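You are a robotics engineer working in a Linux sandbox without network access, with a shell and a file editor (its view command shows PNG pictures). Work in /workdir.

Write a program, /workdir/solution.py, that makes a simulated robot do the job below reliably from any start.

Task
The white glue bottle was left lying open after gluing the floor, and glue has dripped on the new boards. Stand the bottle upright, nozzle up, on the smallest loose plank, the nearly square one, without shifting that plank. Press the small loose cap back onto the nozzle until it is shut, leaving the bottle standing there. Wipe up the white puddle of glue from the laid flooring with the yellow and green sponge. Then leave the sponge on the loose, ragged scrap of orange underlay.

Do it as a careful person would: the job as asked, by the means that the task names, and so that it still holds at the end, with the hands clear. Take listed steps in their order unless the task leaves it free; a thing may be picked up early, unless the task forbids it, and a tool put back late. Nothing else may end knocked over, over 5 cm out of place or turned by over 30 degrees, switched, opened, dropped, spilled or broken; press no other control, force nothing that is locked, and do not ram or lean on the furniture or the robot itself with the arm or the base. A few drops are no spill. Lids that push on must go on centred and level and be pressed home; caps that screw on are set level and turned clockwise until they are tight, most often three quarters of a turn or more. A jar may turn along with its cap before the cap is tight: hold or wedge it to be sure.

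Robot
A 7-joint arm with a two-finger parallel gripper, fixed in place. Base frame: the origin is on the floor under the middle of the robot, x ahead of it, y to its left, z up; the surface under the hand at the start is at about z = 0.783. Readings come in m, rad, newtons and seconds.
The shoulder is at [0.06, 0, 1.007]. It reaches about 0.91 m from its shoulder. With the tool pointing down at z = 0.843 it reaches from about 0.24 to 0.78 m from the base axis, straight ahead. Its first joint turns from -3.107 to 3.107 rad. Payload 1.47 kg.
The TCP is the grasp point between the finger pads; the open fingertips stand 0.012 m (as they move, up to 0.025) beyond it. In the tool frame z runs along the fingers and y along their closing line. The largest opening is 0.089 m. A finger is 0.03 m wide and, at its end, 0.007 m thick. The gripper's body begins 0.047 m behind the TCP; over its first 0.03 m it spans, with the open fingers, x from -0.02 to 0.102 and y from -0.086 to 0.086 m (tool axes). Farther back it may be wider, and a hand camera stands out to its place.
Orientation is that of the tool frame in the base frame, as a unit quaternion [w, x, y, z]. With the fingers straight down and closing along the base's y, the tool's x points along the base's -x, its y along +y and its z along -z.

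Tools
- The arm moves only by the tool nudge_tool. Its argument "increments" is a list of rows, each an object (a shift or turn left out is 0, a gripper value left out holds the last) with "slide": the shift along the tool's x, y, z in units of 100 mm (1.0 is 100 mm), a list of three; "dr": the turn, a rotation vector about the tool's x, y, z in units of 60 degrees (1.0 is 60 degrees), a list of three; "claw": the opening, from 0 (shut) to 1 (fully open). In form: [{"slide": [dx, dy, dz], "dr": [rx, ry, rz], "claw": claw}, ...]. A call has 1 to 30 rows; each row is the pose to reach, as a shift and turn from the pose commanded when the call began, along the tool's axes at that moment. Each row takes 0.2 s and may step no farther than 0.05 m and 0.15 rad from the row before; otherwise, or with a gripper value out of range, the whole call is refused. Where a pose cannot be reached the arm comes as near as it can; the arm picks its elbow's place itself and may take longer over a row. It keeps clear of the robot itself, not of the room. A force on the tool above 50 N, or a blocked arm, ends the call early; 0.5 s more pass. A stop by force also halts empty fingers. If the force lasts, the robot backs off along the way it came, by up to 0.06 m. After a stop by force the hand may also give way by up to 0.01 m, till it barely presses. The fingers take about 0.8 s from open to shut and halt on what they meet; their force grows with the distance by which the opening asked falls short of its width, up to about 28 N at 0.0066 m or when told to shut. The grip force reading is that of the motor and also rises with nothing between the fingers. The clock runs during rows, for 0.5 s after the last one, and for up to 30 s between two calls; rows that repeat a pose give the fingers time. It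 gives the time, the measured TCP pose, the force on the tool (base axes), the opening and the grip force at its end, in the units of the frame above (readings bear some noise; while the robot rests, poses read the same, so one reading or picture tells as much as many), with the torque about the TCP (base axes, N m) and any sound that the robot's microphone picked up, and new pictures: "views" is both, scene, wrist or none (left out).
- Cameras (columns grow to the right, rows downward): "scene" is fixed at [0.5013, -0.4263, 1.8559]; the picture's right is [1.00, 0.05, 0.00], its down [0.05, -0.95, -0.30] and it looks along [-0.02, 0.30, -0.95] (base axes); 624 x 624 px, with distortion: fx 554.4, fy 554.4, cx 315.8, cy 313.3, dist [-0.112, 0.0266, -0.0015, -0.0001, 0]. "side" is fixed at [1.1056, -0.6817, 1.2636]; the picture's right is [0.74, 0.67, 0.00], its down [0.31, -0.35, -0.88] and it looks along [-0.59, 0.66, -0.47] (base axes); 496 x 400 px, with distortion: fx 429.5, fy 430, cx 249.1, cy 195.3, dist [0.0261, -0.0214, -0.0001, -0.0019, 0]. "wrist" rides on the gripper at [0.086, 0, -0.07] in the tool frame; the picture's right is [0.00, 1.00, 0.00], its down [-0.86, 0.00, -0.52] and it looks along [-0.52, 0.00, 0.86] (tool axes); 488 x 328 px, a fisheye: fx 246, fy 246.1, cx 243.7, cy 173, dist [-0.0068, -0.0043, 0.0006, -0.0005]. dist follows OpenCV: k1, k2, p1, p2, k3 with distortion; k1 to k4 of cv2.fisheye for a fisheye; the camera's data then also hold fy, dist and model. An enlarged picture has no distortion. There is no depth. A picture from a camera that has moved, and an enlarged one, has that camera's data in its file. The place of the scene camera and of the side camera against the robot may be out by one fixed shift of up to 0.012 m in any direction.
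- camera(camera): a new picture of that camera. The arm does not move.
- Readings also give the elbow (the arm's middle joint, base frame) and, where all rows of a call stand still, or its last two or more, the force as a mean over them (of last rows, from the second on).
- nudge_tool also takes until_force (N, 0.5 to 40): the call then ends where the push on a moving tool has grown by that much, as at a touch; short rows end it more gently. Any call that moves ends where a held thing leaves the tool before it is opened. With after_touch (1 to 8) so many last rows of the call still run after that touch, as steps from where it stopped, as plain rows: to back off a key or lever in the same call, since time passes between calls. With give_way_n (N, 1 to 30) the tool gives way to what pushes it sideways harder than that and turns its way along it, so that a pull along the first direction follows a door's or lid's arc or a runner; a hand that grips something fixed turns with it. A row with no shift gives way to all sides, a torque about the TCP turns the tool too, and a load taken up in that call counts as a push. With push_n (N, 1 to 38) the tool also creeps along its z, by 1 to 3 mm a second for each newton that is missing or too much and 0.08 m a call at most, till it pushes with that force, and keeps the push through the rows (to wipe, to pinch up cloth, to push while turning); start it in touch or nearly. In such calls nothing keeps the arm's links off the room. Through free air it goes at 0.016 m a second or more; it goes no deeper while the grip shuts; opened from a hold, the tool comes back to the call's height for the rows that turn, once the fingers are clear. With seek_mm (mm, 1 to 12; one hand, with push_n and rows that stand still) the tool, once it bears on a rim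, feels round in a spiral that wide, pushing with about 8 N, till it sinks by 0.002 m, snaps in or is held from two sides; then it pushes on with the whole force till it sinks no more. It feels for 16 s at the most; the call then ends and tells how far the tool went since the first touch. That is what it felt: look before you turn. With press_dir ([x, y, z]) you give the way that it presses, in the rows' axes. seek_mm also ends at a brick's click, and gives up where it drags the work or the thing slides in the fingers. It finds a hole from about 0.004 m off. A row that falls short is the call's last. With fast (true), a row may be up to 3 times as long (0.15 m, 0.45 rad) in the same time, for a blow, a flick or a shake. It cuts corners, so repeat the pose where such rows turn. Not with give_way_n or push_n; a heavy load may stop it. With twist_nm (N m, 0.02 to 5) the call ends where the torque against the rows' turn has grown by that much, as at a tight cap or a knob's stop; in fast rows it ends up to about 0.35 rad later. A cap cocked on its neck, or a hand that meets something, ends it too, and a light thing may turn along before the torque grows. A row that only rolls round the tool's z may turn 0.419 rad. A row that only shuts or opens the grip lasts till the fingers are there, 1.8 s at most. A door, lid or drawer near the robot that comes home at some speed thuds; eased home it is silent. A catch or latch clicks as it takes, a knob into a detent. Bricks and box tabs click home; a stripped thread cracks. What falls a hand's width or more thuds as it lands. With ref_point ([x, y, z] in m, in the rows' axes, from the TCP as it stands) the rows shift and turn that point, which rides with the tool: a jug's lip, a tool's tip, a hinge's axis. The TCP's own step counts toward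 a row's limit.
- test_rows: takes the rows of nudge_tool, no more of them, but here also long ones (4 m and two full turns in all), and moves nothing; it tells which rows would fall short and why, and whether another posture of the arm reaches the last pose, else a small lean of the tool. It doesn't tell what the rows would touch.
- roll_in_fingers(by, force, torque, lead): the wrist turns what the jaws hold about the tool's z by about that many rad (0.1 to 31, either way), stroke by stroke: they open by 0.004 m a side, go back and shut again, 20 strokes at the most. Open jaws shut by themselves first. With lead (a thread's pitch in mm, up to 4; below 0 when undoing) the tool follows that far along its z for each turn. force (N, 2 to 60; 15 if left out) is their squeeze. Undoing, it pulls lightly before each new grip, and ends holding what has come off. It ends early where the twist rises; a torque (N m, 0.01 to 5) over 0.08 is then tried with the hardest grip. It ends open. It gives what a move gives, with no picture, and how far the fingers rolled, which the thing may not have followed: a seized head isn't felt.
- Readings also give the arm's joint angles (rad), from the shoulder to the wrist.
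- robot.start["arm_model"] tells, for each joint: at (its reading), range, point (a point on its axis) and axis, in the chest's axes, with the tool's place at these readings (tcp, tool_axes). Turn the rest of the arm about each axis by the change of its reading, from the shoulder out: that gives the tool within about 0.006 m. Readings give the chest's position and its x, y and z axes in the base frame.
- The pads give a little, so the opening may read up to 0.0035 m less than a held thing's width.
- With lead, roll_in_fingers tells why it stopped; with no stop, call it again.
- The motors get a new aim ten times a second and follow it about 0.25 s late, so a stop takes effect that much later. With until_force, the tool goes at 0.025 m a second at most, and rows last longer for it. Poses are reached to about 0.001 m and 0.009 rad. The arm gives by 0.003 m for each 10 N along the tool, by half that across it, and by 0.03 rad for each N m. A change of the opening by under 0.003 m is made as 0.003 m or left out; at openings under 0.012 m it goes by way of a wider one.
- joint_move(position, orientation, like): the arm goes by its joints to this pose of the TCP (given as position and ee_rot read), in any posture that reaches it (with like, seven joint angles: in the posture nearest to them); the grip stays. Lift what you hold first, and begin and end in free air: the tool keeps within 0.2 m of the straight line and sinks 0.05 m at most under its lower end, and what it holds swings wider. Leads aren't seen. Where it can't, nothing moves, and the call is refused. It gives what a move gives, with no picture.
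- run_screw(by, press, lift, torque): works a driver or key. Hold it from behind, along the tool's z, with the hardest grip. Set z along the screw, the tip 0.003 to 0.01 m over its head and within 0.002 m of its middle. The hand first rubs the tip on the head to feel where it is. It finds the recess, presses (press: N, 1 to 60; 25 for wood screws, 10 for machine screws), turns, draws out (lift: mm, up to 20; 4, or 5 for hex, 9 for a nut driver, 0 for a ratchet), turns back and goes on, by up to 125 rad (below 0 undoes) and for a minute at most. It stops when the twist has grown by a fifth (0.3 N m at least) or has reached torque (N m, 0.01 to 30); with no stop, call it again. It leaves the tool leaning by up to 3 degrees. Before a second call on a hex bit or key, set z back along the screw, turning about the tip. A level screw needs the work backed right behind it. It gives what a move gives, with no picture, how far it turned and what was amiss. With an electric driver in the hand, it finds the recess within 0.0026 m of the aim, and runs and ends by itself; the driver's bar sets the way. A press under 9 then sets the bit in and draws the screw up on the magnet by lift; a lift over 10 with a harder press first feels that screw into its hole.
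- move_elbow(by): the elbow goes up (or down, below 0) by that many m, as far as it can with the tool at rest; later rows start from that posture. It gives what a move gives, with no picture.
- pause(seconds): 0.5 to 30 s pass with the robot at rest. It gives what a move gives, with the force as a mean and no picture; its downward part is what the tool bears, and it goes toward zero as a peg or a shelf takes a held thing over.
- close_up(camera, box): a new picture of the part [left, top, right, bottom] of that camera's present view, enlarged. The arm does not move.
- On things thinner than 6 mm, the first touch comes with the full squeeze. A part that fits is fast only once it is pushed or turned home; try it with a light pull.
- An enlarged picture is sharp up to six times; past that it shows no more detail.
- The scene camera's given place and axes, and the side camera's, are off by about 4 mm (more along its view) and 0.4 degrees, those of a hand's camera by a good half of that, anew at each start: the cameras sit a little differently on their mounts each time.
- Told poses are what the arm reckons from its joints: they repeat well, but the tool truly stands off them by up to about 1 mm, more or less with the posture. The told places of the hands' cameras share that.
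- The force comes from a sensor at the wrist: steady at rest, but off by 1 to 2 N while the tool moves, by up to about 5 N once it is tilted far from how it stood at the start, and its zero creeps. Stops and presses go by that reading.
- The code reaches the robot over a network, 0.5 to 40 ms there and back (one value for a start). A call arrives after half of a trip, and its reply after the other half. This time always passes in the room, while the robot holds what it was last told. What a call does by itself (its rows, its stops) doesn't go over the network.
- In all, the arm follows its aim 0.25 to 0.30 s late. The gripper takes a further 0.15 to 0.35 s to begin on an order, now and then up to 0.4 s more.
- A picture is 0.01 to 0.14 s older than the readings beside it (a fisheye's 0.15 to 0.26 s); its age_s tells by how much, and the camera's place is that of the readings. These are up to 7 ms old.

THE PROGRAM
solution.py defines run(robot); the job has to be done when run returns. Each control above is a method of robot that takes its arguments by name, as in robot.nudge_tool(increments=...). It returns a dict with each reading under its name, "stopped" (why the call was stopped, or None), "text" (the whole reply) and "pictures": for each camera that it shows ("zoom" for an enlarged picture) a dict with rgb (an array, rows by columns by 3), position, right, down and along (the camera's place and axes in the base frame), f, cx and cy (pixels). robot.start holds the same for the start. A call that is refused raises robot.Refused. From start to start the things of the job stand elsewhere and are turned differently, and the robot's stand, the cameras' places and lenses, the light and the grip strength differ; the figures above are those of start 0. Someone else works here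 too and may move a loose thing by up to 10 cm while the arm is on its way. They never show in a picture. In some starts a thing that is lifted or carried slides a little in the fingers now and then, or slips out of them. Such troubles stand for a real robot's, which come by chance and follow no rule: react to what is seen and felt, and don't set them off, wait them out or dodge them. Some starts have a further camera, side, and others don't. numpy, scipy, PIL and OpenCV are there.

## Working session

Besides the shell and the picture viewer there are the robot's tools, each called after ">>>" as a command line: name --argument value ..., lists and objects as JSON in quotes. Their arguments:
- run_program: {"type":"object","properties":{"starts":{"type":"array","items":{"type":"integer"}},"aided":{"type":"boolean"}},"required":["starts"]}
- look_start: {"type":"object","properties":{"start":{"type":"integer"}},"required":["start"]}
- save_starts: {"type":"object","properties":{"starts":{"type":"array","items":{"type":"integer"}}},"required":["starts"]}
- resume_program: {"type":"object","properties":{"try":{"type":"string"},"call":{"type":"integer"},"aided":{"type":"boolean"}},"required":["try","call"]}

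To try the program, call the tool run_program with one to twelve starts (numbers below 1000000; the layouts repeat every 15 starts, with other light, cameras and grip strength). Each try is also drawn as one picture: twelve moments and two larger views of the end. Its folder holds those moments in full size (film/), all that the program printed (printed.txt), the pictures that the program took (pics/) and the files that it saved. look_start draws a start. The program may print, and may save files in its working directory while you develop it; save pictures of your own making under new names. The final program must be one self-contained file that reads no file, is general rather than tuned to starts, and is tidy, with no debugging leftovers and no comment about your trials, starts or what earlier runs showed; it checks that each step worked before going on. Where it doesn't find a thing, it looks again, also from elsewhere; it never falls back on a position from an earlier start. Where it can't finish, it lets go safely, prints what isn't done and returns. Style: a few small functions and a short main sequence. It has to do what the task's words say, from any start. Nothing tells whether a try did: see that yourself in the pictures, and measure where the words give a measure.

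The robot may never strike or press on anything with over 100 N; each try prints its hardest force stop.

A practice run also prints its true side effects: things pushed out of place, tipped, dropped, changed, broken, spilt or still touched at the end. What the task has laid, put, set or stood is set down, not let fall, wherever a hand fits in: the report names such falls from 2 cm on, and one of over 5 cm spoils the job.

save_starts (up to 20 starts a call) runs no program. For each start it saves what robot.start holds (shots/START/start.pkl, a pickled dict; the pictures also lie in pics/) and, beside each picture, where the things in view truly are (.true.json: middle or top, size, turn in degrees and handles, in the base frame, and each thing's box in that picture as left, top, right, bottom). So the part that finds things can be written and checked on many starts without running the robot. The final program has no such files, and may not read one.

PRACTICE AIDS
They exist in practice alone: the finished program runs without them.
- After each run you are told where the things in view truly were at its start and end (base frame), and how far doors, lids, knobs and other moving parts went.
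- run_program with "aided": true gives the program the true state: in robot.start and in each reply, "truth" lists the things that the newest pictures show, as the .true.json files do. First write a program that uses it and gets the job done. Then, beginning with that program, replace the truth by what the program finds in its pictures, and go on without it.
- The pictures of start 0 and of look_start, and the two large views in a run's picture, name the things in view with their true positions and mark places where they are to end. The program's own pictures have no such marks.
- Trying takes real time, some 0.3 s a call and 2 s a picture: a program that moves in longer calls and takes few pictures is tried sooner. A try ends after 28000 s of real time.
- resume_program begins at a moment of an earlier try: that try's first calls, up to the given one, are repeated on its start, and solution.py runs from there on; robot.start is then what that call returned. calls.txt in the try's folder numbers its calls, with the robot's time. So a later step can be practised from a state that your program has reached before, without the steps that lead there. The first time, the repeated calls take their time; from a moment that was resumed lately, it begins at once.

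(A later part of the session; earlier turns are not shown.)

View /workdir/pics/m.png

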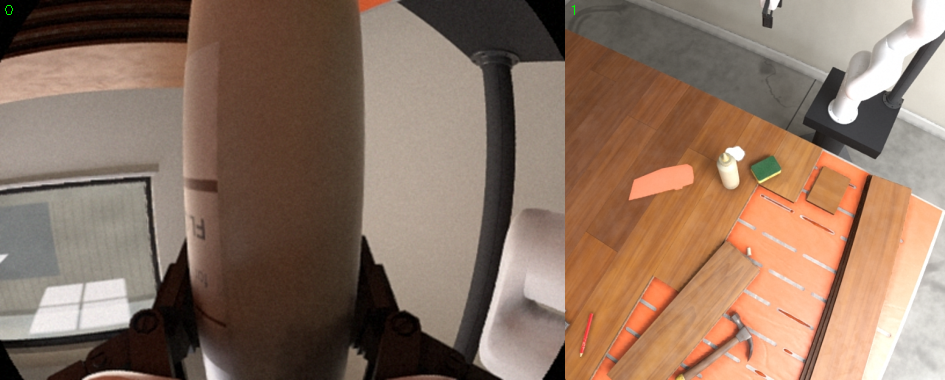

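```bash
cd /workdir; cat dev/p1_geometry.py dev/p2_vision.py
```

```text
"""Stand the glue bottle on the short plank, cap it, wipe up the glue and put the sponge away."""
from collections import namedtuple
from contextlib import suppress
from functools import partial
from itertools import cycle, product
from operator import attrgetter

import cv2
import numpy as np
from scipy import ndimage
from scipy.spatial.transform import Rotation

FLAT, UP = np.eye(3)[:2], np.eye(3)[2]
SHOULDER = np.array([0.06, 0.0, 1.007])
UNDERLAY, BOARDS = 0.783, 0.798  # heights of the two working levels
HIGH = 1.13  # a hand at this height clears the standing bottle
ROUNDS = 20  # steps and second tries allowed for the whole job
DROP = 15  # the size of a single drop of glue, in cells of 2 by 2 mm
GREY = np.array([1.05, 1.0, 0.94])  # the tint of the concrete floor in daylight
OPEN = 0.089  # the widest opening
FAINT, CLEAR, SURE = 0.36, 0.5, 0.62  # scores from which a thing is glimpsed, seen, and beyond doubt
TIP = 0.025  # how far nearly shut fingers reach beyond the TCP
WAIST, SEAT, NOZZLE = 0.125, 0.217, 0.238  # from the bottle's foot: grip, shut cap's mouth, tip

# Outlines of the round things: (distance along the axis from the foot, radius).
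BOTTLE = np.array([(0, 0), (0, .028), (.003, .0305), (.1685, .0305), (.1755, .0285), (.186, .018),
                   (.1867, .0195), (.2057, .0195), (.2057, .0113), (.2065, .0113), (.2095, .0083),
                   (.2143, .007), (.238, .0028), (.238, 0)])
NECK = np.vstack([(.15, .0305), BOTTLE[3:-3], (.2095, 0)])
CAP = np.array([(0, 0), (0, .007), (0, .0085), (.003, .0085), (.0036, .0074), (.025, .0062),
                (.027, .004), (.027, 0)])
# Edges of one fully open finger in the tool frame.
FINGER = np.array([[(.014, .0465, .011), (.014, .0505, .011)], [(.011, .0444, .0098), (-.011, .0444, .0098)],
                   [(-.0141, .0444, .007), (-.0141, .0444, -.015)], [(.015, .0522, .008), (.015, .0522, -.002)]])
# Balls (x, y, z, radius) that enclose the hand in the tool frame.
HAND = np.array([(0, 0, .015, .018), (0, .04, -.01, .02), (0, -.04, -.01, .02), (0, .062, -.06, .026),
                 (0, -.062, -.06, .026), (.073, .015, -.07, .03), (.073, -.015, -.07, .03), (0, 0, -.11, .05),
                 (0, 0, -.17, .05), (0, 0, -.24, .06)])

Patch = namedtuple("Patch", "score middle yaw")
Solid = namedtuple("Solid", "score foot axis")


class Trouble(Exception):
    """A step went wrong; another try may mend it."""


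# ---------------------------------------------------------------- geometry

def norm(v):
    return np.linalg.norm(v, axis=-1)


def unit(v):
    return v / norm(v)[..., None]


def at(point, z):
    return np.array([point[0], point[1], z])


def apart(a, b):
    return norm((a - b)[..., :2])


def heading(angle):
    return np.stack([np.cos(angle), np.sin(angle), np.zeros_like(angle)], -1)


def bearing(v):
    return np.arctan2(v[1], v[0])


def wrap(angle):
    return (angle + np.pi) % (2 * np.pi) - np.pi


def azimuth(point):
    return bearing(point - SHOULDER)


def standing(thing):
    return thing.axis[2] > 0.9


def best(found, enough=1):
    """The thing with the highest score, or the first that scores enough."""
    top = Solid(0, None, None)
    for thing in found:
        if thing.score > enough:
            return thing
        top = max(top, thing, key=lambda one: one.score)
    return top


class Pose(namedtuple("Pose", "place yaw lean")):
    """A pose of the hand: its camera faces `yaw`, and the fingers lean that way from straight down."""

    @property
    def axes(self):
        out, cos, sin = heading(self.yaw), np.cos(self.lean), np.sin(self.lean)
        return np.column_stack([cos * out + sin * UP, (out[1], -out[0], 0), sin * out - cos * UP])

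    @property
    def roll(self):
        """About the angle of the arm's last joint."""
        return wrap(azimuth(self.place) - self.yaw)

    @property
    def spare(self):
        """How much farther the arm could stretch."""
        fingers = self.axes[:, 2]
        span = self.place - 0.247 * fingers - SHOULDER
        return 0.649 - np.hypot(span @ fingers, norm(span - span @ fingers * fingers) - 0.076)

    def moved(self, shift):
        return self._replace(place=self.place + shift)

    def back(self, distance):
        return self.moved(-distance * self.axes[:, 2])

    def aloft(self):
        """The nearest pose at travelling height that the arm can reach."""
        pose = self._replace(place=at(self.place, HIGH))
        while pose.spare < 0.03:
            pose = pose.moved(-0.01 * heading(azimuth(pose.place)))
        return pose

    def reachable(self):
        wrist = self.back(0.247).place
        return (abs(self.roll) < 2.8 and apart(wrist, SHOULDER) > 0.17
                and min(self.spare, self.back(0.07).spare) > 0.02)

    def room(self, bottle):
        """The gap between the standing bottle and the hand, with the wrist joint behind it."""
        joint = self.back(0.247).place - 0.076 * heading(azimuth(self.place))
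        centres = np.vstack([self.place + HAND[:, :3] @ self.axes.T, joint])
        heights = np.arange(0, 0.25, 0.01)
        aside = apart(centres, bottle.foot)[:, None] - np.interp(heights, *BOTTLE[1:-1].T)
        return np.min(np.hypot(aside.clip(0), centres[:, 2:] - bottle.foot[2] - heights).T - [*HAND[:, 3], 0.055])

    def holding(self, solid):
        """A thing's pose in the tool frame."""
        return solid._replace(foot=(solid.foot - self.place) @ self.axes, axis=solid.axis @ self.axes)

    def carrying(self, held):
        """The base-frame pose of a thing given in the tool frame."""
        return held._replace(foot=self.place + self.axes @ held.foot, axis=self.axes @ held.axis)


def peeking(point, yaw, lean):
    """A pose from which the wrist camera sees a point past the held sponge."""
    pose = Pose(point, yaw, lean)
    return pose.moved(-pose.axes @ (0.066, 0, 0.3))


def upright(held, foot, roll):
    """The pose of the hand that brings a held thing upright with its foot at a point."""
    pose = Pose(foot, azimuth(foot) - roll, np.arctan2(held.axis[0], -held.axis[2]))
    return pose.moved(-pose.axes @ held.foot)


# ---------------------------------------------------------------- pictures

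def project(pic, points):
    """Pixels (column, row) of base-frame points; far outside for those out of the lens's field."""
    d = points - pic["position"]
    x, y, z = d @ pic["right"], d @ pic["down"], d @ pic["along"]
    k = pic.get("dist")
    if pic.get("model") == "fisheye":
        r = np.hypot(x, y) + 1e-12
        t = np.arctan2(r, z)
        scale = t * np.polyval([*k[::-1], 1], t * t) / r
        a, b, seen = x * scale, y * scale, t < 1.0
    else:
        a, b = x / np.maximum(z, 1e-6), y / np.maximum(z, 1e-6)
        r2 = a * a + b * b
        seen = r2 < 1.5
        if k is not None:
            g = np.polyval([k[4], k[1], k[0], 1], r2)
            a, b = (a * g + 2 * k[2] * a * b + k[3] * (r2 + 2 * a * a),
                    b * g + 2 * k[3] * a * b + k[2] * (r2 + 2 * b * b))
    pixels = np.stack([pic["cx"] + pic["f"] * a, pic["cy"] + pic.get("fy", pic["f"]) * b], -1)
    return np.where(seen[..., None], pixels, -1e4).astype(np.float32)


def colour_cast(pic):
    """The camera's gain for each colour, from the grey things in its picture."""
    pixels = cv2.blur(pic["rgb"], (5, 5)).reshape(-1, 3)
    pixels = pixels[(pixels.min(1) > 60) & (pixels.max(1) < 240)]
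    tints, cast = pixels / pixels[:, 1:2] / GREY, np.ones(3)
    for width in (0.22, 0.15, 0.1):
        cast = np.median(np.vstack([cast, tints[np.all(abs(tints / cast - 1) < width, 1)]]), 0)
    return cast.astype(np.float32)


def share(mask, window):
    """How much of a window, centred on each cell in turn, the mask fills."""
    return cv2.filter2D(mask.astype(np.float32), -1, window / window.sum(), borderType=cv2.BORDER_CONSTANT)


class Plan:
    """A picture redrawn to scale from above at height z, with its colours sorted."""

    def __init__(self, pic, z, middle=(0.55, 0.0), reach=(0.5, 0.8), cell=0.003):
        x, y = (np.arange(m - r, m + r, cell) for m, r in zip(middle, np.resize(reach, 2)))
        self.cell = cell
        self.points = np.stack([*np.meshgrid(x, y), np.full((len(y), len(x)), z)], -1)
        rgb = cv2.remap(pic["rgb"] / pic["cast"], project(pic, self.points), None, cv2.INTER_LINEAR)
        r, g, b = np.moveaxis(cv2.GaussianBlur(rgb, (0, 0), 0.7) + 1, -1, 0)
        self.seen = r > 5
        light = np.median(r[self.seen]) if self.seen.any() else 255
        self.green = (g > 1.2 * r) & (g > 1.15 * b) & (g > 20)
        self.yellow = (2 * g - r - b > 0.2 * r + 5) & (b < 0.6 * g) & ~self.green
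        self.drab = (g > 0.82 * r) & (g > 0.4 * light) & (b > 0.6 * g) & ~self.green
        self.pale = self.drab & (g > 0.7 * light)
        glaring = (r * pic["cast"][0] > 251) & (g * pic["cast"][1] < 215) & (b > 0.62 * g)
        self.orange = (r - 2 * g + b > 0.08 * r + 16) | glaring
        self.wood = (g < 0.82 * r) & (r > 50) & ~self.orange
        self.tint = np.where(self.seen, g / r, 0)
        self.paleness = np.clip((self.tint - 0.65) / 0.25, 0, 1) * np.clip(g / light - 0.2, 0, 0.7) / 0.7

    def match(self, inside, around, length, width, gap):
        """The rectangle best filled by one mask and, past a gap, best ringed by another."""
        half = int((np.hypot(length, width) / 2 + gap + 0.025) / self.cell)
        x, y = np.meshgrid(*2 * [np.arange(-half, half + 1) * self.cell])
        yaws, scores = np.radians(np.arange(0, 180, 5)), []
        for yaw in yaws:
            beyond = np.maximum(abs(x * np.cos(yaw) + y * np.sin(yaw)) - length / 2,
                                abs(y * np.cos(yaw) - x * np.sin(yaw)) - width / 2)
            ring = (beyond > gap) & (beyond < gap + 0.015)
            scores.append(share(inside, beyond < 0) * share(around, ring))
        scores = np.array(scores)
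        peak = self.points.reshape(-1, 3)[scores.max(0).argmax()]
        turns, rows, columns = np.nonzero((scores > scores.max() - 0.01) & (apart(self.points, peak) < 0.03))
        return Patch(scores.max(), self.points[rows, columns].mean(0), np.angle(np.exp(2j * yaws[turns]).sum()) / 2)

    def blobs(self):
        """The larger colourless shapes that lie on the work."""
        labels, count = ndimage.label(ndimage.binary_opening(self.drab, iterations=int(0.014 / self.cell)))
        for part in (self.points[labels == n] for n in range(1, count + 1)):
            middle = part.mean(0)
            if (0.001 < len(part) * self.cell ** 2 < 0.03
                    and (self.wood | self.orange)[apart(self.points, middle) < 0.15].mean() > 0.45):
                yield Patch(0.7, middle, bearing(np.linalg.svd(part - middle, full_matrices=False)[2][0]))

    def spots(self, image, length, blur):
        """What stands out of an image once all that is longer than `length` is taken away."""
        half, streaks = int(length / 2 / self.cell), 0
        for step in heading(np.radians(np.arange(0, 180, 10)))[:, :2] * half:
            line = cv2.line(np.zeros((2 * half + 1,) * 2, np.uint8),
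                            *(np.rint(half + side * step).astype(int) for side in (1, -1)), 1)
            streaks = np.maximum(streaks, cv2.morphologyEx(image, cv2.MORPH_OPEN, line))
        return cv2.GaussianBlur(image - streaks, (0, 0), blur / self.cell)

    def smears(self, within):
        """Where the boards are whiter than the wood round about."""
        boards = within & self.seen & ~ndimage.binary_dilation(self.orange, iterations=int(0.008 / self.cell))
        return self.spots(np.where(boards, self.tint, np.median(self.tint[within])), 0.11, 0.001) > 0.065

    def specks(self, count):
        """The most striking small pale spots on the work."""
        half = int(0.022 / self.cell)
        score = self.spots(self.paleness, 0.044, 0.004)
        score *= ndimage.uniform_filter((self.wood | self.orange) * 1.0, 4 * half) > 0.5
        peaks = (score == ndimage.maximum_filter(score, half)) & (score > 0.08)
        return self.points[peaks][np.argsort(-score[peaks])[:count]]


def balance(shape):
    """How far from its foot the middle of a round thing's outline lies."""
    along = np.linspace(shape[0, 0], shape[-1, 0])
    return np.average(along, weights=np.interp(along, *shape.T))


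def outline(shape, eye, foot, axis):
    """Points, cross directions and visibility of the edges of a round thing, for many poses."""
    foot, axis = foot[:, None], axis[:, None]
    high = np.sum((eye - foot) * axis, -1)
    aside = eye - foot - high[..., None] * axis
    far, front = norm(aside), unit(aside)
    steps = np.diff(shape, axis=0)
    slopes, ends = np.arctan2(-steps[:, 1], steps[:, 0]), np.r_[0, np.cumsum(norm(steps))]
    pitch = ends[-1] / 40

    along = np.arange(pitch / 2, ends[-1], pitch).repeat(2)
    sides = np.column_stack([np.interp(along, ends, column) for column in shape.T])
    slope = slopes[np.searchsorted(ends, along) - 1]
    grazing = (sides[:, 1] - np.tan(slope) * (high - sides[:, 0])) / far
    side_angles = np.arccos(grazing.clip(-1, 1)) * np.resize([1, -1], len(along))

    sharp = (np.diff(slopes) > 0.6) | (np.diff(slopes) == 0)
    counts = np.maximum(8, 2 * np.pi * shape[1:-1][sharp, 1] / pitch).astype(int)
    rings = shape[1:-1][sharp].repeat(counts, 0)
    ring_angles = np.concatenate([(np.arange(n) + 0.5) * 2 * np.pi / n for n in counts])

    s, r = np.vstack([sides, rings]).T
    angle = np.hstack([side_angles, np.tile(ring_angles, (len(foot), 1))])
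    out = np.cos(angle)[..., None] * front + np.sin(angle)[..., None] * np.cross(axis, front)
    points = foot + s[:, None] * axis + r[:, None] * out
    across = np.concatenate([np.cos(slope)[:, None] * out[:, :len(along)] + np.sin(slope)[:, None] * axis,
                             unit(np.cross(np.cross(axis, out), eye - points))[:, len(along):]], 1)
    visible = np.hstack([abs(grazing) < 1, np.ones((len(foot), len(rings)), bool)])
    for t in pitch * np.array([0.5, 2, 5, 10]) / np.hypot(high, far).mean():
        radius = np.hypot((1 - t) * r * np.cos(angle) + t * far, (1 - t) * r * np.sin(angle))
        visible &= radius > np.interp(s + t * (high - s), *shape.T) - 1e-5
    return points, across, visible


def contrast(pic, image, points, step):
    """The change of colour from one side of each point to the other; NaN outside the picture."""
    one, other = (cv2.remap(image, project(pic, points + side * step), None, cv2.INTER_LINEAR,
                            borderValue=(np.nan,) * 3) for side in (1, -1))
    return norm(one - other)


def align(pic, edges, count, gaps):
    """A score, and the `count` parameters, each about -1 to 1, whose edges best match the picture."""
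    rng = np.random.default_rng(0)
    top, cov = np.zeros(count), np.eye(count)
    pixel = norm(edges(top[None])[0].mean((0, 1)) - pic["position"]) / pic["f"]
    for gap in np.maximum(gaps, 1.2 * pixel):
        image = cv2.GaussianBlur(pic["rgb"], (0, 0), 0.6 * gap / pixel).astype(np.float32)
        for _ in range(5):
            trials = np.vstack([top, rng.multivariate_normal(top, cov, 30 * count).clip(-3, 3)])
            points, across, visible = edges(trials)
            change = contrast(pic, image, points, gap * across)
            merits = np.average(np.nan_to_num(change / (change + 25)), 1, (visible & (change >= 0)) + 0.01)
            elite = trials[np.argsort(0.003 * np.sum(trials ** 2, 1) - merits)[:3 * count]]
            top = elite[0]
            cov = 0.3 * cov + 0.7 * (elite - top).T @ (elite - top) / len(elite)
        cov = cov + np.eye(count) * (0.2 * gap / gaps[0]) ** 2
    points, across, visible = edges(top[None])
    along = unit(np.cross(across, points - pic["position"]))
    edge, grain = (contrast(pic, image, points, gap * way) ** 2 for way in (across, along))
    return np.average(np.nan_to_num(edge / (edge + 16 * grain + 100), nan=0.3), weights=visible), top


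def fit(pic, shape, guess, shifts, tilts, gaps):
    """The pose of a round thing near a guess, free to move by `shifts` and to swing by `tilts`."""
    half = balance(shape)

    def poses(values):
        axis = unit(guess.axis + values[:, len(shifts):] @ np.reshape(tilts, (-1, 3)))
        return guess.foot + half * (guess.axis - axis) + values[:, :len(shifts)] @ np.array(shifts), axis

    score, values = align(pic, lambda trials: outline(shape, pic["position"], *poses(trials)),
                          len(shifts) + len(tilts), gaps)
    return Solid(score, *(part[0] for part in poses(values[None])))


def resting(pic, shape, point, postures, gaps):
    """The round thing at rest on the line of sight through a point, trying each posture of its axis."""
    half = balance(shape)

    def settle(point, axis, level, gaps):
        z = level + np.max((half - shape[:, 0]) * axis[2] + shape[:, 1] * norm(axis[:2]))
        sight = point - pic["position"]
        guess = Solid(0, point + sight * (z - point[2]) / sight[2] - half * axis, axis)
        tilts = [0.25 * np.cross(UP, axis)] if abs(axis[2]) < 0.5 else []
        return fit(pic, shape, guess, 2.5 * gaps[0] * FLAT, tilts, gaps)

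    rough = best(settle(point, axis, (UNDERLAY + BOARDS) / 2, gaps[:-1]) for axis in postures)
    return best(settle(rough.foot + half * rough.axis, rough.axis, level, gaps[1:])
                for level in (UNDERLAY, BOARDS))


def mount_error(pic, place, axes):
    """A score, and how far the wrist camera is off its told place (tool axes), from the open fingers."""
    starts, ends = np.vstack([FINGER, FINGER * [1, -1, 1]]).swapaxes(0, 1) @ axes.T + place
    points = np.linspace(starts, ends, 8)
    across = unit(np.cross(ends - starts, points - pic["position"])).reshape(-1, 3)

    def edges(trials):
        return points.reshape(-1, 3) - 0.003 * trials[:, None], across, np.ones((len(trials), len(across)), bool)

    score, values = align(pic, edges, 3, [0.002, 0.001, 0.0005])
    return score, 0.003 * values @ axes
```

```bash
cd /workdir; cat dev/p3_arm.py dev/p4_find.py
```

```text
# ---------------------------------------------------------------- the arm

class Arm:
    """Moves that check themselves, and pictures corrected for colour and for the wrist camera's place."""

    def __init__(self, robot):
        self.robot, self.state = robot, robot.start
        self.picked = None  # where the thing in the hand was taken from
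        self.mount = 0.5, np.zeros(3)
        self.casts = {camera: colour_cast(pic) for camera, pic in robot.start["pictures"].items()}

    @property
    def place(self):
        return np.array(self.state["position"])

    @property
    def axes(self):
        return Rotation.from_quat(np.roll(self.state["ee_rot"], -1)).as_matrix()

    @property
    def pose(self):
        yaw = bearing(self.axes[:, 1]) + np.pi / 2
        return Pose(self.place, yaw, np.arctan2(heading(yaw) @ self.axes[:, 2], -self.axes[2, 2]))

    def go(self, goal, step=0.03, pivot=np.zeros(3), **options):
        """Move so that the tool point `pivot` goes straight; tell whether a touch ended the move."""
        start = self.pose
        swing = wrap(goal.yaw - start.yaw)
        if abs(swing) > 0.3:
            swing = azimuth(goal.place) - goal.roll - azimuth(start.place) + start.roll
        first, last = start.place + start.axes @ pivot, goal.place + goal.axes @ pivot
        count = int(max(norm(last - first) / step, np.hypot(swing, goal.lean - start.lean) / 0.09)) + 1
        path = [Pose(first + t * (last - first), start.yaw + t * swing, start.lean + t * (goal.lean - start.lean))
                for t in np.arange(1, count + 1) / count]
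        for done in range(0, count, 30):
            rows = [{"slide": list((pose.place - pose.axes @ pivot - self.place) @ self.axes * 10),
                     "dr": list(Rotation.from_matrix(self.axes.T @ pose.axes).as_rotvec() / np.radians(60))}
                    for pose in path[done:done + 30]]
            self.state = self.robot.nudge_tool(increments=rows, **options)
            self.check_hold()
            if "as was asked" in (self.state["stopped"] or ""):
                return True
            if self.state["stopped"]:
                raise Trouble(self.state["stopped"])
        if norm(self.place - goal.place) > 0.015:
            raise Trouble("a pose was out of reach")
        return False

    def shift(self, shift, **options):
        return self.go(self.pose.moved(shift), **options)

    def grip(self, opening):
        self.state = self.robot.nudge_tool(increments=[{"claw": opening / OPEN}])

    def check_hold(self):
        state = self.state
        if self.picked and ("left the tool" in (state["stopped"] or "")
                            or state["opening"] < 0.008 or state["grasp_force"] < 1.5):
            self.picked = None
            raise Trouble("the fingers lost their hold")

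    def hover(self, pose):
        """Rise, and go over everything to travelling height above a pose."""
        goal = pose.aloft()
        if norm(goal.place - self.place) < 0.005 and np.allclose(goal.axes, self.axes, atol=0.03):
            return
        self.go(self.pose.aloft())
        self.go(self.pose._replace(lean=0).aloft())
        level = goal._replace(lean=0).aloft()
        try:
            self.state = self.robot.joint_move(
                position=list(level.place), like=[azimuth(level.place), 0, 0, 1.8, 0, 1.3, level.roll],
                orientation=list(np.roll(Rotation.from_matrix(level.axes).as_quat(), 1)))
        except self.robot.Refused:
            self.go(level)
        self.go(goal)

    def approach(self, pose, distance):
        """Come to a distance before a pose: directly if it is near, otherwise over the top."""
        goal = pose.back(distance)
        if norm(goal.place - self.place) > 0.05 or not np.allclose(goal.axes, self.axes, atol=0.3):
            self.hover(goal)
        self.go(goal)

    def take(self, pose, opening, narrowest, widest):
        """Reach in to a pose, close the fingers and check the width of what they hold."""
        if self.go(pose, until_force=5):
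            if norm(self.place - pose.place) > 0.008:
                raise Trouble("something is in the way of the fingers")
            self.go(self.pose.back(0.001))
        self.grip(opening)
        if not narrowest < self.state["opening"] < widest:
            raise Trouble("the fingers did not close on the thing")
        self.picked = self.pose
        self.check_hold()

    def release(self, opening=OPEN):
        """Open the fingers, no wider than asked while they are round the thing, and draw back."""
        self.picked = None
        self.grip(opening)
        if self.place[2] < HIGH - 0.02:
            self.go(self.pose.back(0.1 if self.pose.back(0.1).spare > 0.01 else 0.05))
        if opening < OPEN:
            self.grip(OPEN)

    def set_down(self, pose, depth=0.008):
        """Lower the held thing from above until it touches, at most `depth` below a pose, and let go."""
        self.go(pose._replace(place=at(pose.place, self.place[2])), step=0.02)
        if not self.go(pose.moved(-depth * UP), step=0.004, until_force=4):
            raise Trouble("there was nothing to set the thing on")
        self.release()

    def let_go(self):
        """Put back whatever is held, and draw the hand clear."""
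        if self.picked:
            with suppress(Trouble, self.robot.Refused):
                self.shift(0.04 * UP)
                self.set_down(self.picked, 0.03)
        with suppress(Trouble, self.robot.Refused):
            self.release()
            self.go(self.pose.aloft())

    def picture(self, camera):
        pic = self.robot.camera(camera=camera)["pictures"][camera]
        if camera == "wrist" and self.state["opening"] > OPEN - 0.001:
            self.mount = max(self.mount, mount_error(pic, self.place, self.axes), key=lambda m: m[0])
        return self.corrected(pic, camera)

    def corrected(self, pic, camera):
        error = self.axes @ self.mount[1] if camera == "wrist" else 0
        return {**pic, "position": pic["position"] + error, "camera": camera, "cast": self.casts[camera]}

    def zoom(self, pic, point, radius):
        """An enlargement round a point, from the camera that has just taken `pic`."""
        size = np.array(pic["rgb"].shape[1::-1])
        half = np.clip(pic["f"] * radius / norm(point - pic["position"]), 20, size.min() / 2 - 1)
        centre = np.clip(project(pic, point), half, size - half)
        reply = self.robot.close_up(camera=pic["camera"], box=[int(v) for v in (*centre - half, *centre + half)])
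        return self.corrected(reply["pictures"]["zoom"], pic["camera"])

    def look_at(self, point):
        """A wrist picture of a point from travelling height."""
        pose = Pose(point, azimuth(point), 0).aloft()
        self.hover(pose._replace(lean=np.arctan2(apart(point, pose.place), 0.4) + 0.15))
        return self.picture("wrist")

    def views(self):
        """Pictures of the whole work: from above with the arm out of the way, then from the hand."""
        for side in np.array([1.4, -1.4]) * (1 if self.place[1] > 0 else -1):
            self.hover(Pose(SHOULDER + 0.33 * heading(side), side, 0))
            yield self.picture("scene")
        for reach, angle in [(0.4, 0.6), (0.4, -0.4), (0.65, -0.6), (0.65, 0.0), (0.65, 0.6)]:
            yield self.look_at(SHOULDER + reach * heading(angle))


# ---------------------------------------------------------------- finding things

def find(arm, name, finder, closer=lambda found: found, least=SURE):
    """A thing from the first view that shows it clearly and that a closer look bears out."""
    for pic in arm.views():
        found = finder(arm, pic)
        if found.score > least:
            with suppress(Trouble):
                return closer(found)
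    raise Trouble(f"the {name} is nowhere to be seen")


def confirm(found, name, least=SURE):
    if found.score < least:
        raise Trouble(f"the {name} is not where it was seen")
    return found


def sharpened(arm, finder, patch):
    """A patch as the wrist camera sees it from above, unless that view is unclear."""
    near = finder(arm, arm.look_at(patch.middle))
    return near if near.score > SURE and apart(near.middle, patch.middle) < 0.15 else patch


def plank_in(arm, pic):
    plan = Plan(pic, BOARDS)
    return plan.match(plan.wood | plan.drab, plan.orange, 0.15, 0.112, 0.004)


def puddle_in(arm, pic):
    plan = Plan(pic, BOARDS)
    return plan.match(plan.pale, plan.wood, 0.05, 0.035, 0.022)


def scrap_in(arm, pic):
    plan = Plan(pic, BOARDS)
    return plan.match(plan.orange | plan.green, plan.wood, 0.2, 0.07, 0.015)


def sponge_in(arm, pic):
    """The sponge by its green face, or by its yellow one if it has turned over."""
    def face(colour):
        rough = Plan(pic, BOARDS + 0.03)
        middle = rough.match(colour(rough), ~colour(rough), 0.09, 0.062, 0).middle
        plan = Plan(pic, BOARDS + 0.03, middle[:2], 0.1, 0.001)
        return plan.match(colour(plan), ~colour(plan), 0.09, 0.062, 0)

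    return best(map(face, map(attrgetter, ("green", "yellow"))), 0.7)



def bottle_in(arm, pic):
    """The bottle, standing or lying: tried at long pale shapes, on the plank, and at other shapes."""
    plan = Plan(pic, BOARDS + 0.03)
    masks = (plan.pale & (plan.tint > tint) for tint in (0.82, 0.88, 0.93))
    leads = [plan.match(mask, ~mask & plan.seen, 0.2, 0.05, 0.01) for mask in masks]
    leads += [Patch(0.8, plank_in(arm, pic).middle + balance(BOTTLE) * UP, 0.0), *plan.blobs()]
    return best((resting(arm.zoom(pic, middle, 0.18), BOTTLE, middle, [UP, heading(yaw), -heading(yaw)],
                         [0.006, 0.003, 0.0015])
                 for _, middle, yaw in sorted(leads, key=lambda lead: -lead.score)), SURE)


def cap_in(arm, pic, **area):
    """The loose cap, standing, upside down or lying."""
    postures = [UP, -UP, *unit(heading(np.arange(8) * np.pi / 4) - 0.08 * UP)]
    return best((resting(arm.zoom(pic, point, 0.04), CAP, point, postures, [0.002, 0.001, 0.0004])
                 for point in Plan(pic, BOARDS, **area).specks(2 if area else 10)), SURE)


def bottle_near(pic, bottle):
    """The bottle's exact pose from a near view; a lying one may be propped up, or the other way round."""
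    if standing(bottle):
        return confirm(fit(pic, BOTTLE, bottle, 0.001 * FLAT, [], [0.002, 0.001]), "bottle", FAINT)
    middle, way = bottle.foot + balance(BOTTLE) * bottle.axis, heading(bearing(bottle.axis))
    shifts, tilts = np.vstack([FLAT, unit(middle - pic["position"])]), np.array([5 * np.cross(UP, way), 2 * UP])
    axes = unit(np.array([side * way + rise * UP for side, rise in product((1, -1), (0, 0.17, -0.17))]))
    return confirm(best(fit(pic, BOTTLE, Solid(0, middle - balance(BOTTLE) * axis, axis), slack * shifts, slack * tilts,
                            np.geomspace(slack, 0.001, 4)) for axis in axes for slack in (0.003, 0.008)), "bottle", CLEAR)


def bottle_in_hand(arm, held):
    """The held bottle's pose in the tool frame, allowing for a sideways slide and a swing."""
    pose = arm.pose
    bottle, out = pose.carrying(held), heading(pose.yaw)
    seen = fit(arm.picture("wrist"), BOTTLE, bottle, [0.01 * out], [0.08 * out], [0.006, 0.003, 0.001])
    return pose.holding(seen) if seen.score > 0.33 else held


def neck_near(arm, bottle):
    """The standing bottle's exact place, from its shoulder and collar."""
    pic = arm.zoom(arm.picture("wrist"), bottle.foot + 0.2 * UP, 0.05)
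    return confirm(fit(pic, NECK, bottle, 0.004 * FLAT, [], [0.003, 0.001, 0.0005]), "nozzle", FAINT)


def cap_on(arm, bottle):
    """The best fit of the cap on the nozzle."""
    seat = Solid(0, bottle.foot + SEAT * UP, UP)
    pic = arm.zoom(arm.picture("wrist"), seat.foot + 0.01 * UP, 0.03)
    return fit(pic, CAP, seat, np.diag([0.0005, 0.0005, 0.0015]), [], [0.001, 0.0004])


def cap_in_hand(arm, held):
    """The held cap's pose in the tool frame, allowing for a slide downwards and a swing."""
    pose = arm.pose
    cap, across = pose.carrying(held), pose.axes[:, 1]
    pic = arm.zoom(arm.picture("wrist"), cap.foot + 0.0135 * cap.axis, 0.025)
    cap = fit(pic, CAP, cap, [0.003 * UP, 0.0005 * across],
              [0.04 * np.cross(across, cap.axis), 0.01 * across], [0.001, 0.0005, 0.0003])
    return pose.holding(cap)
```

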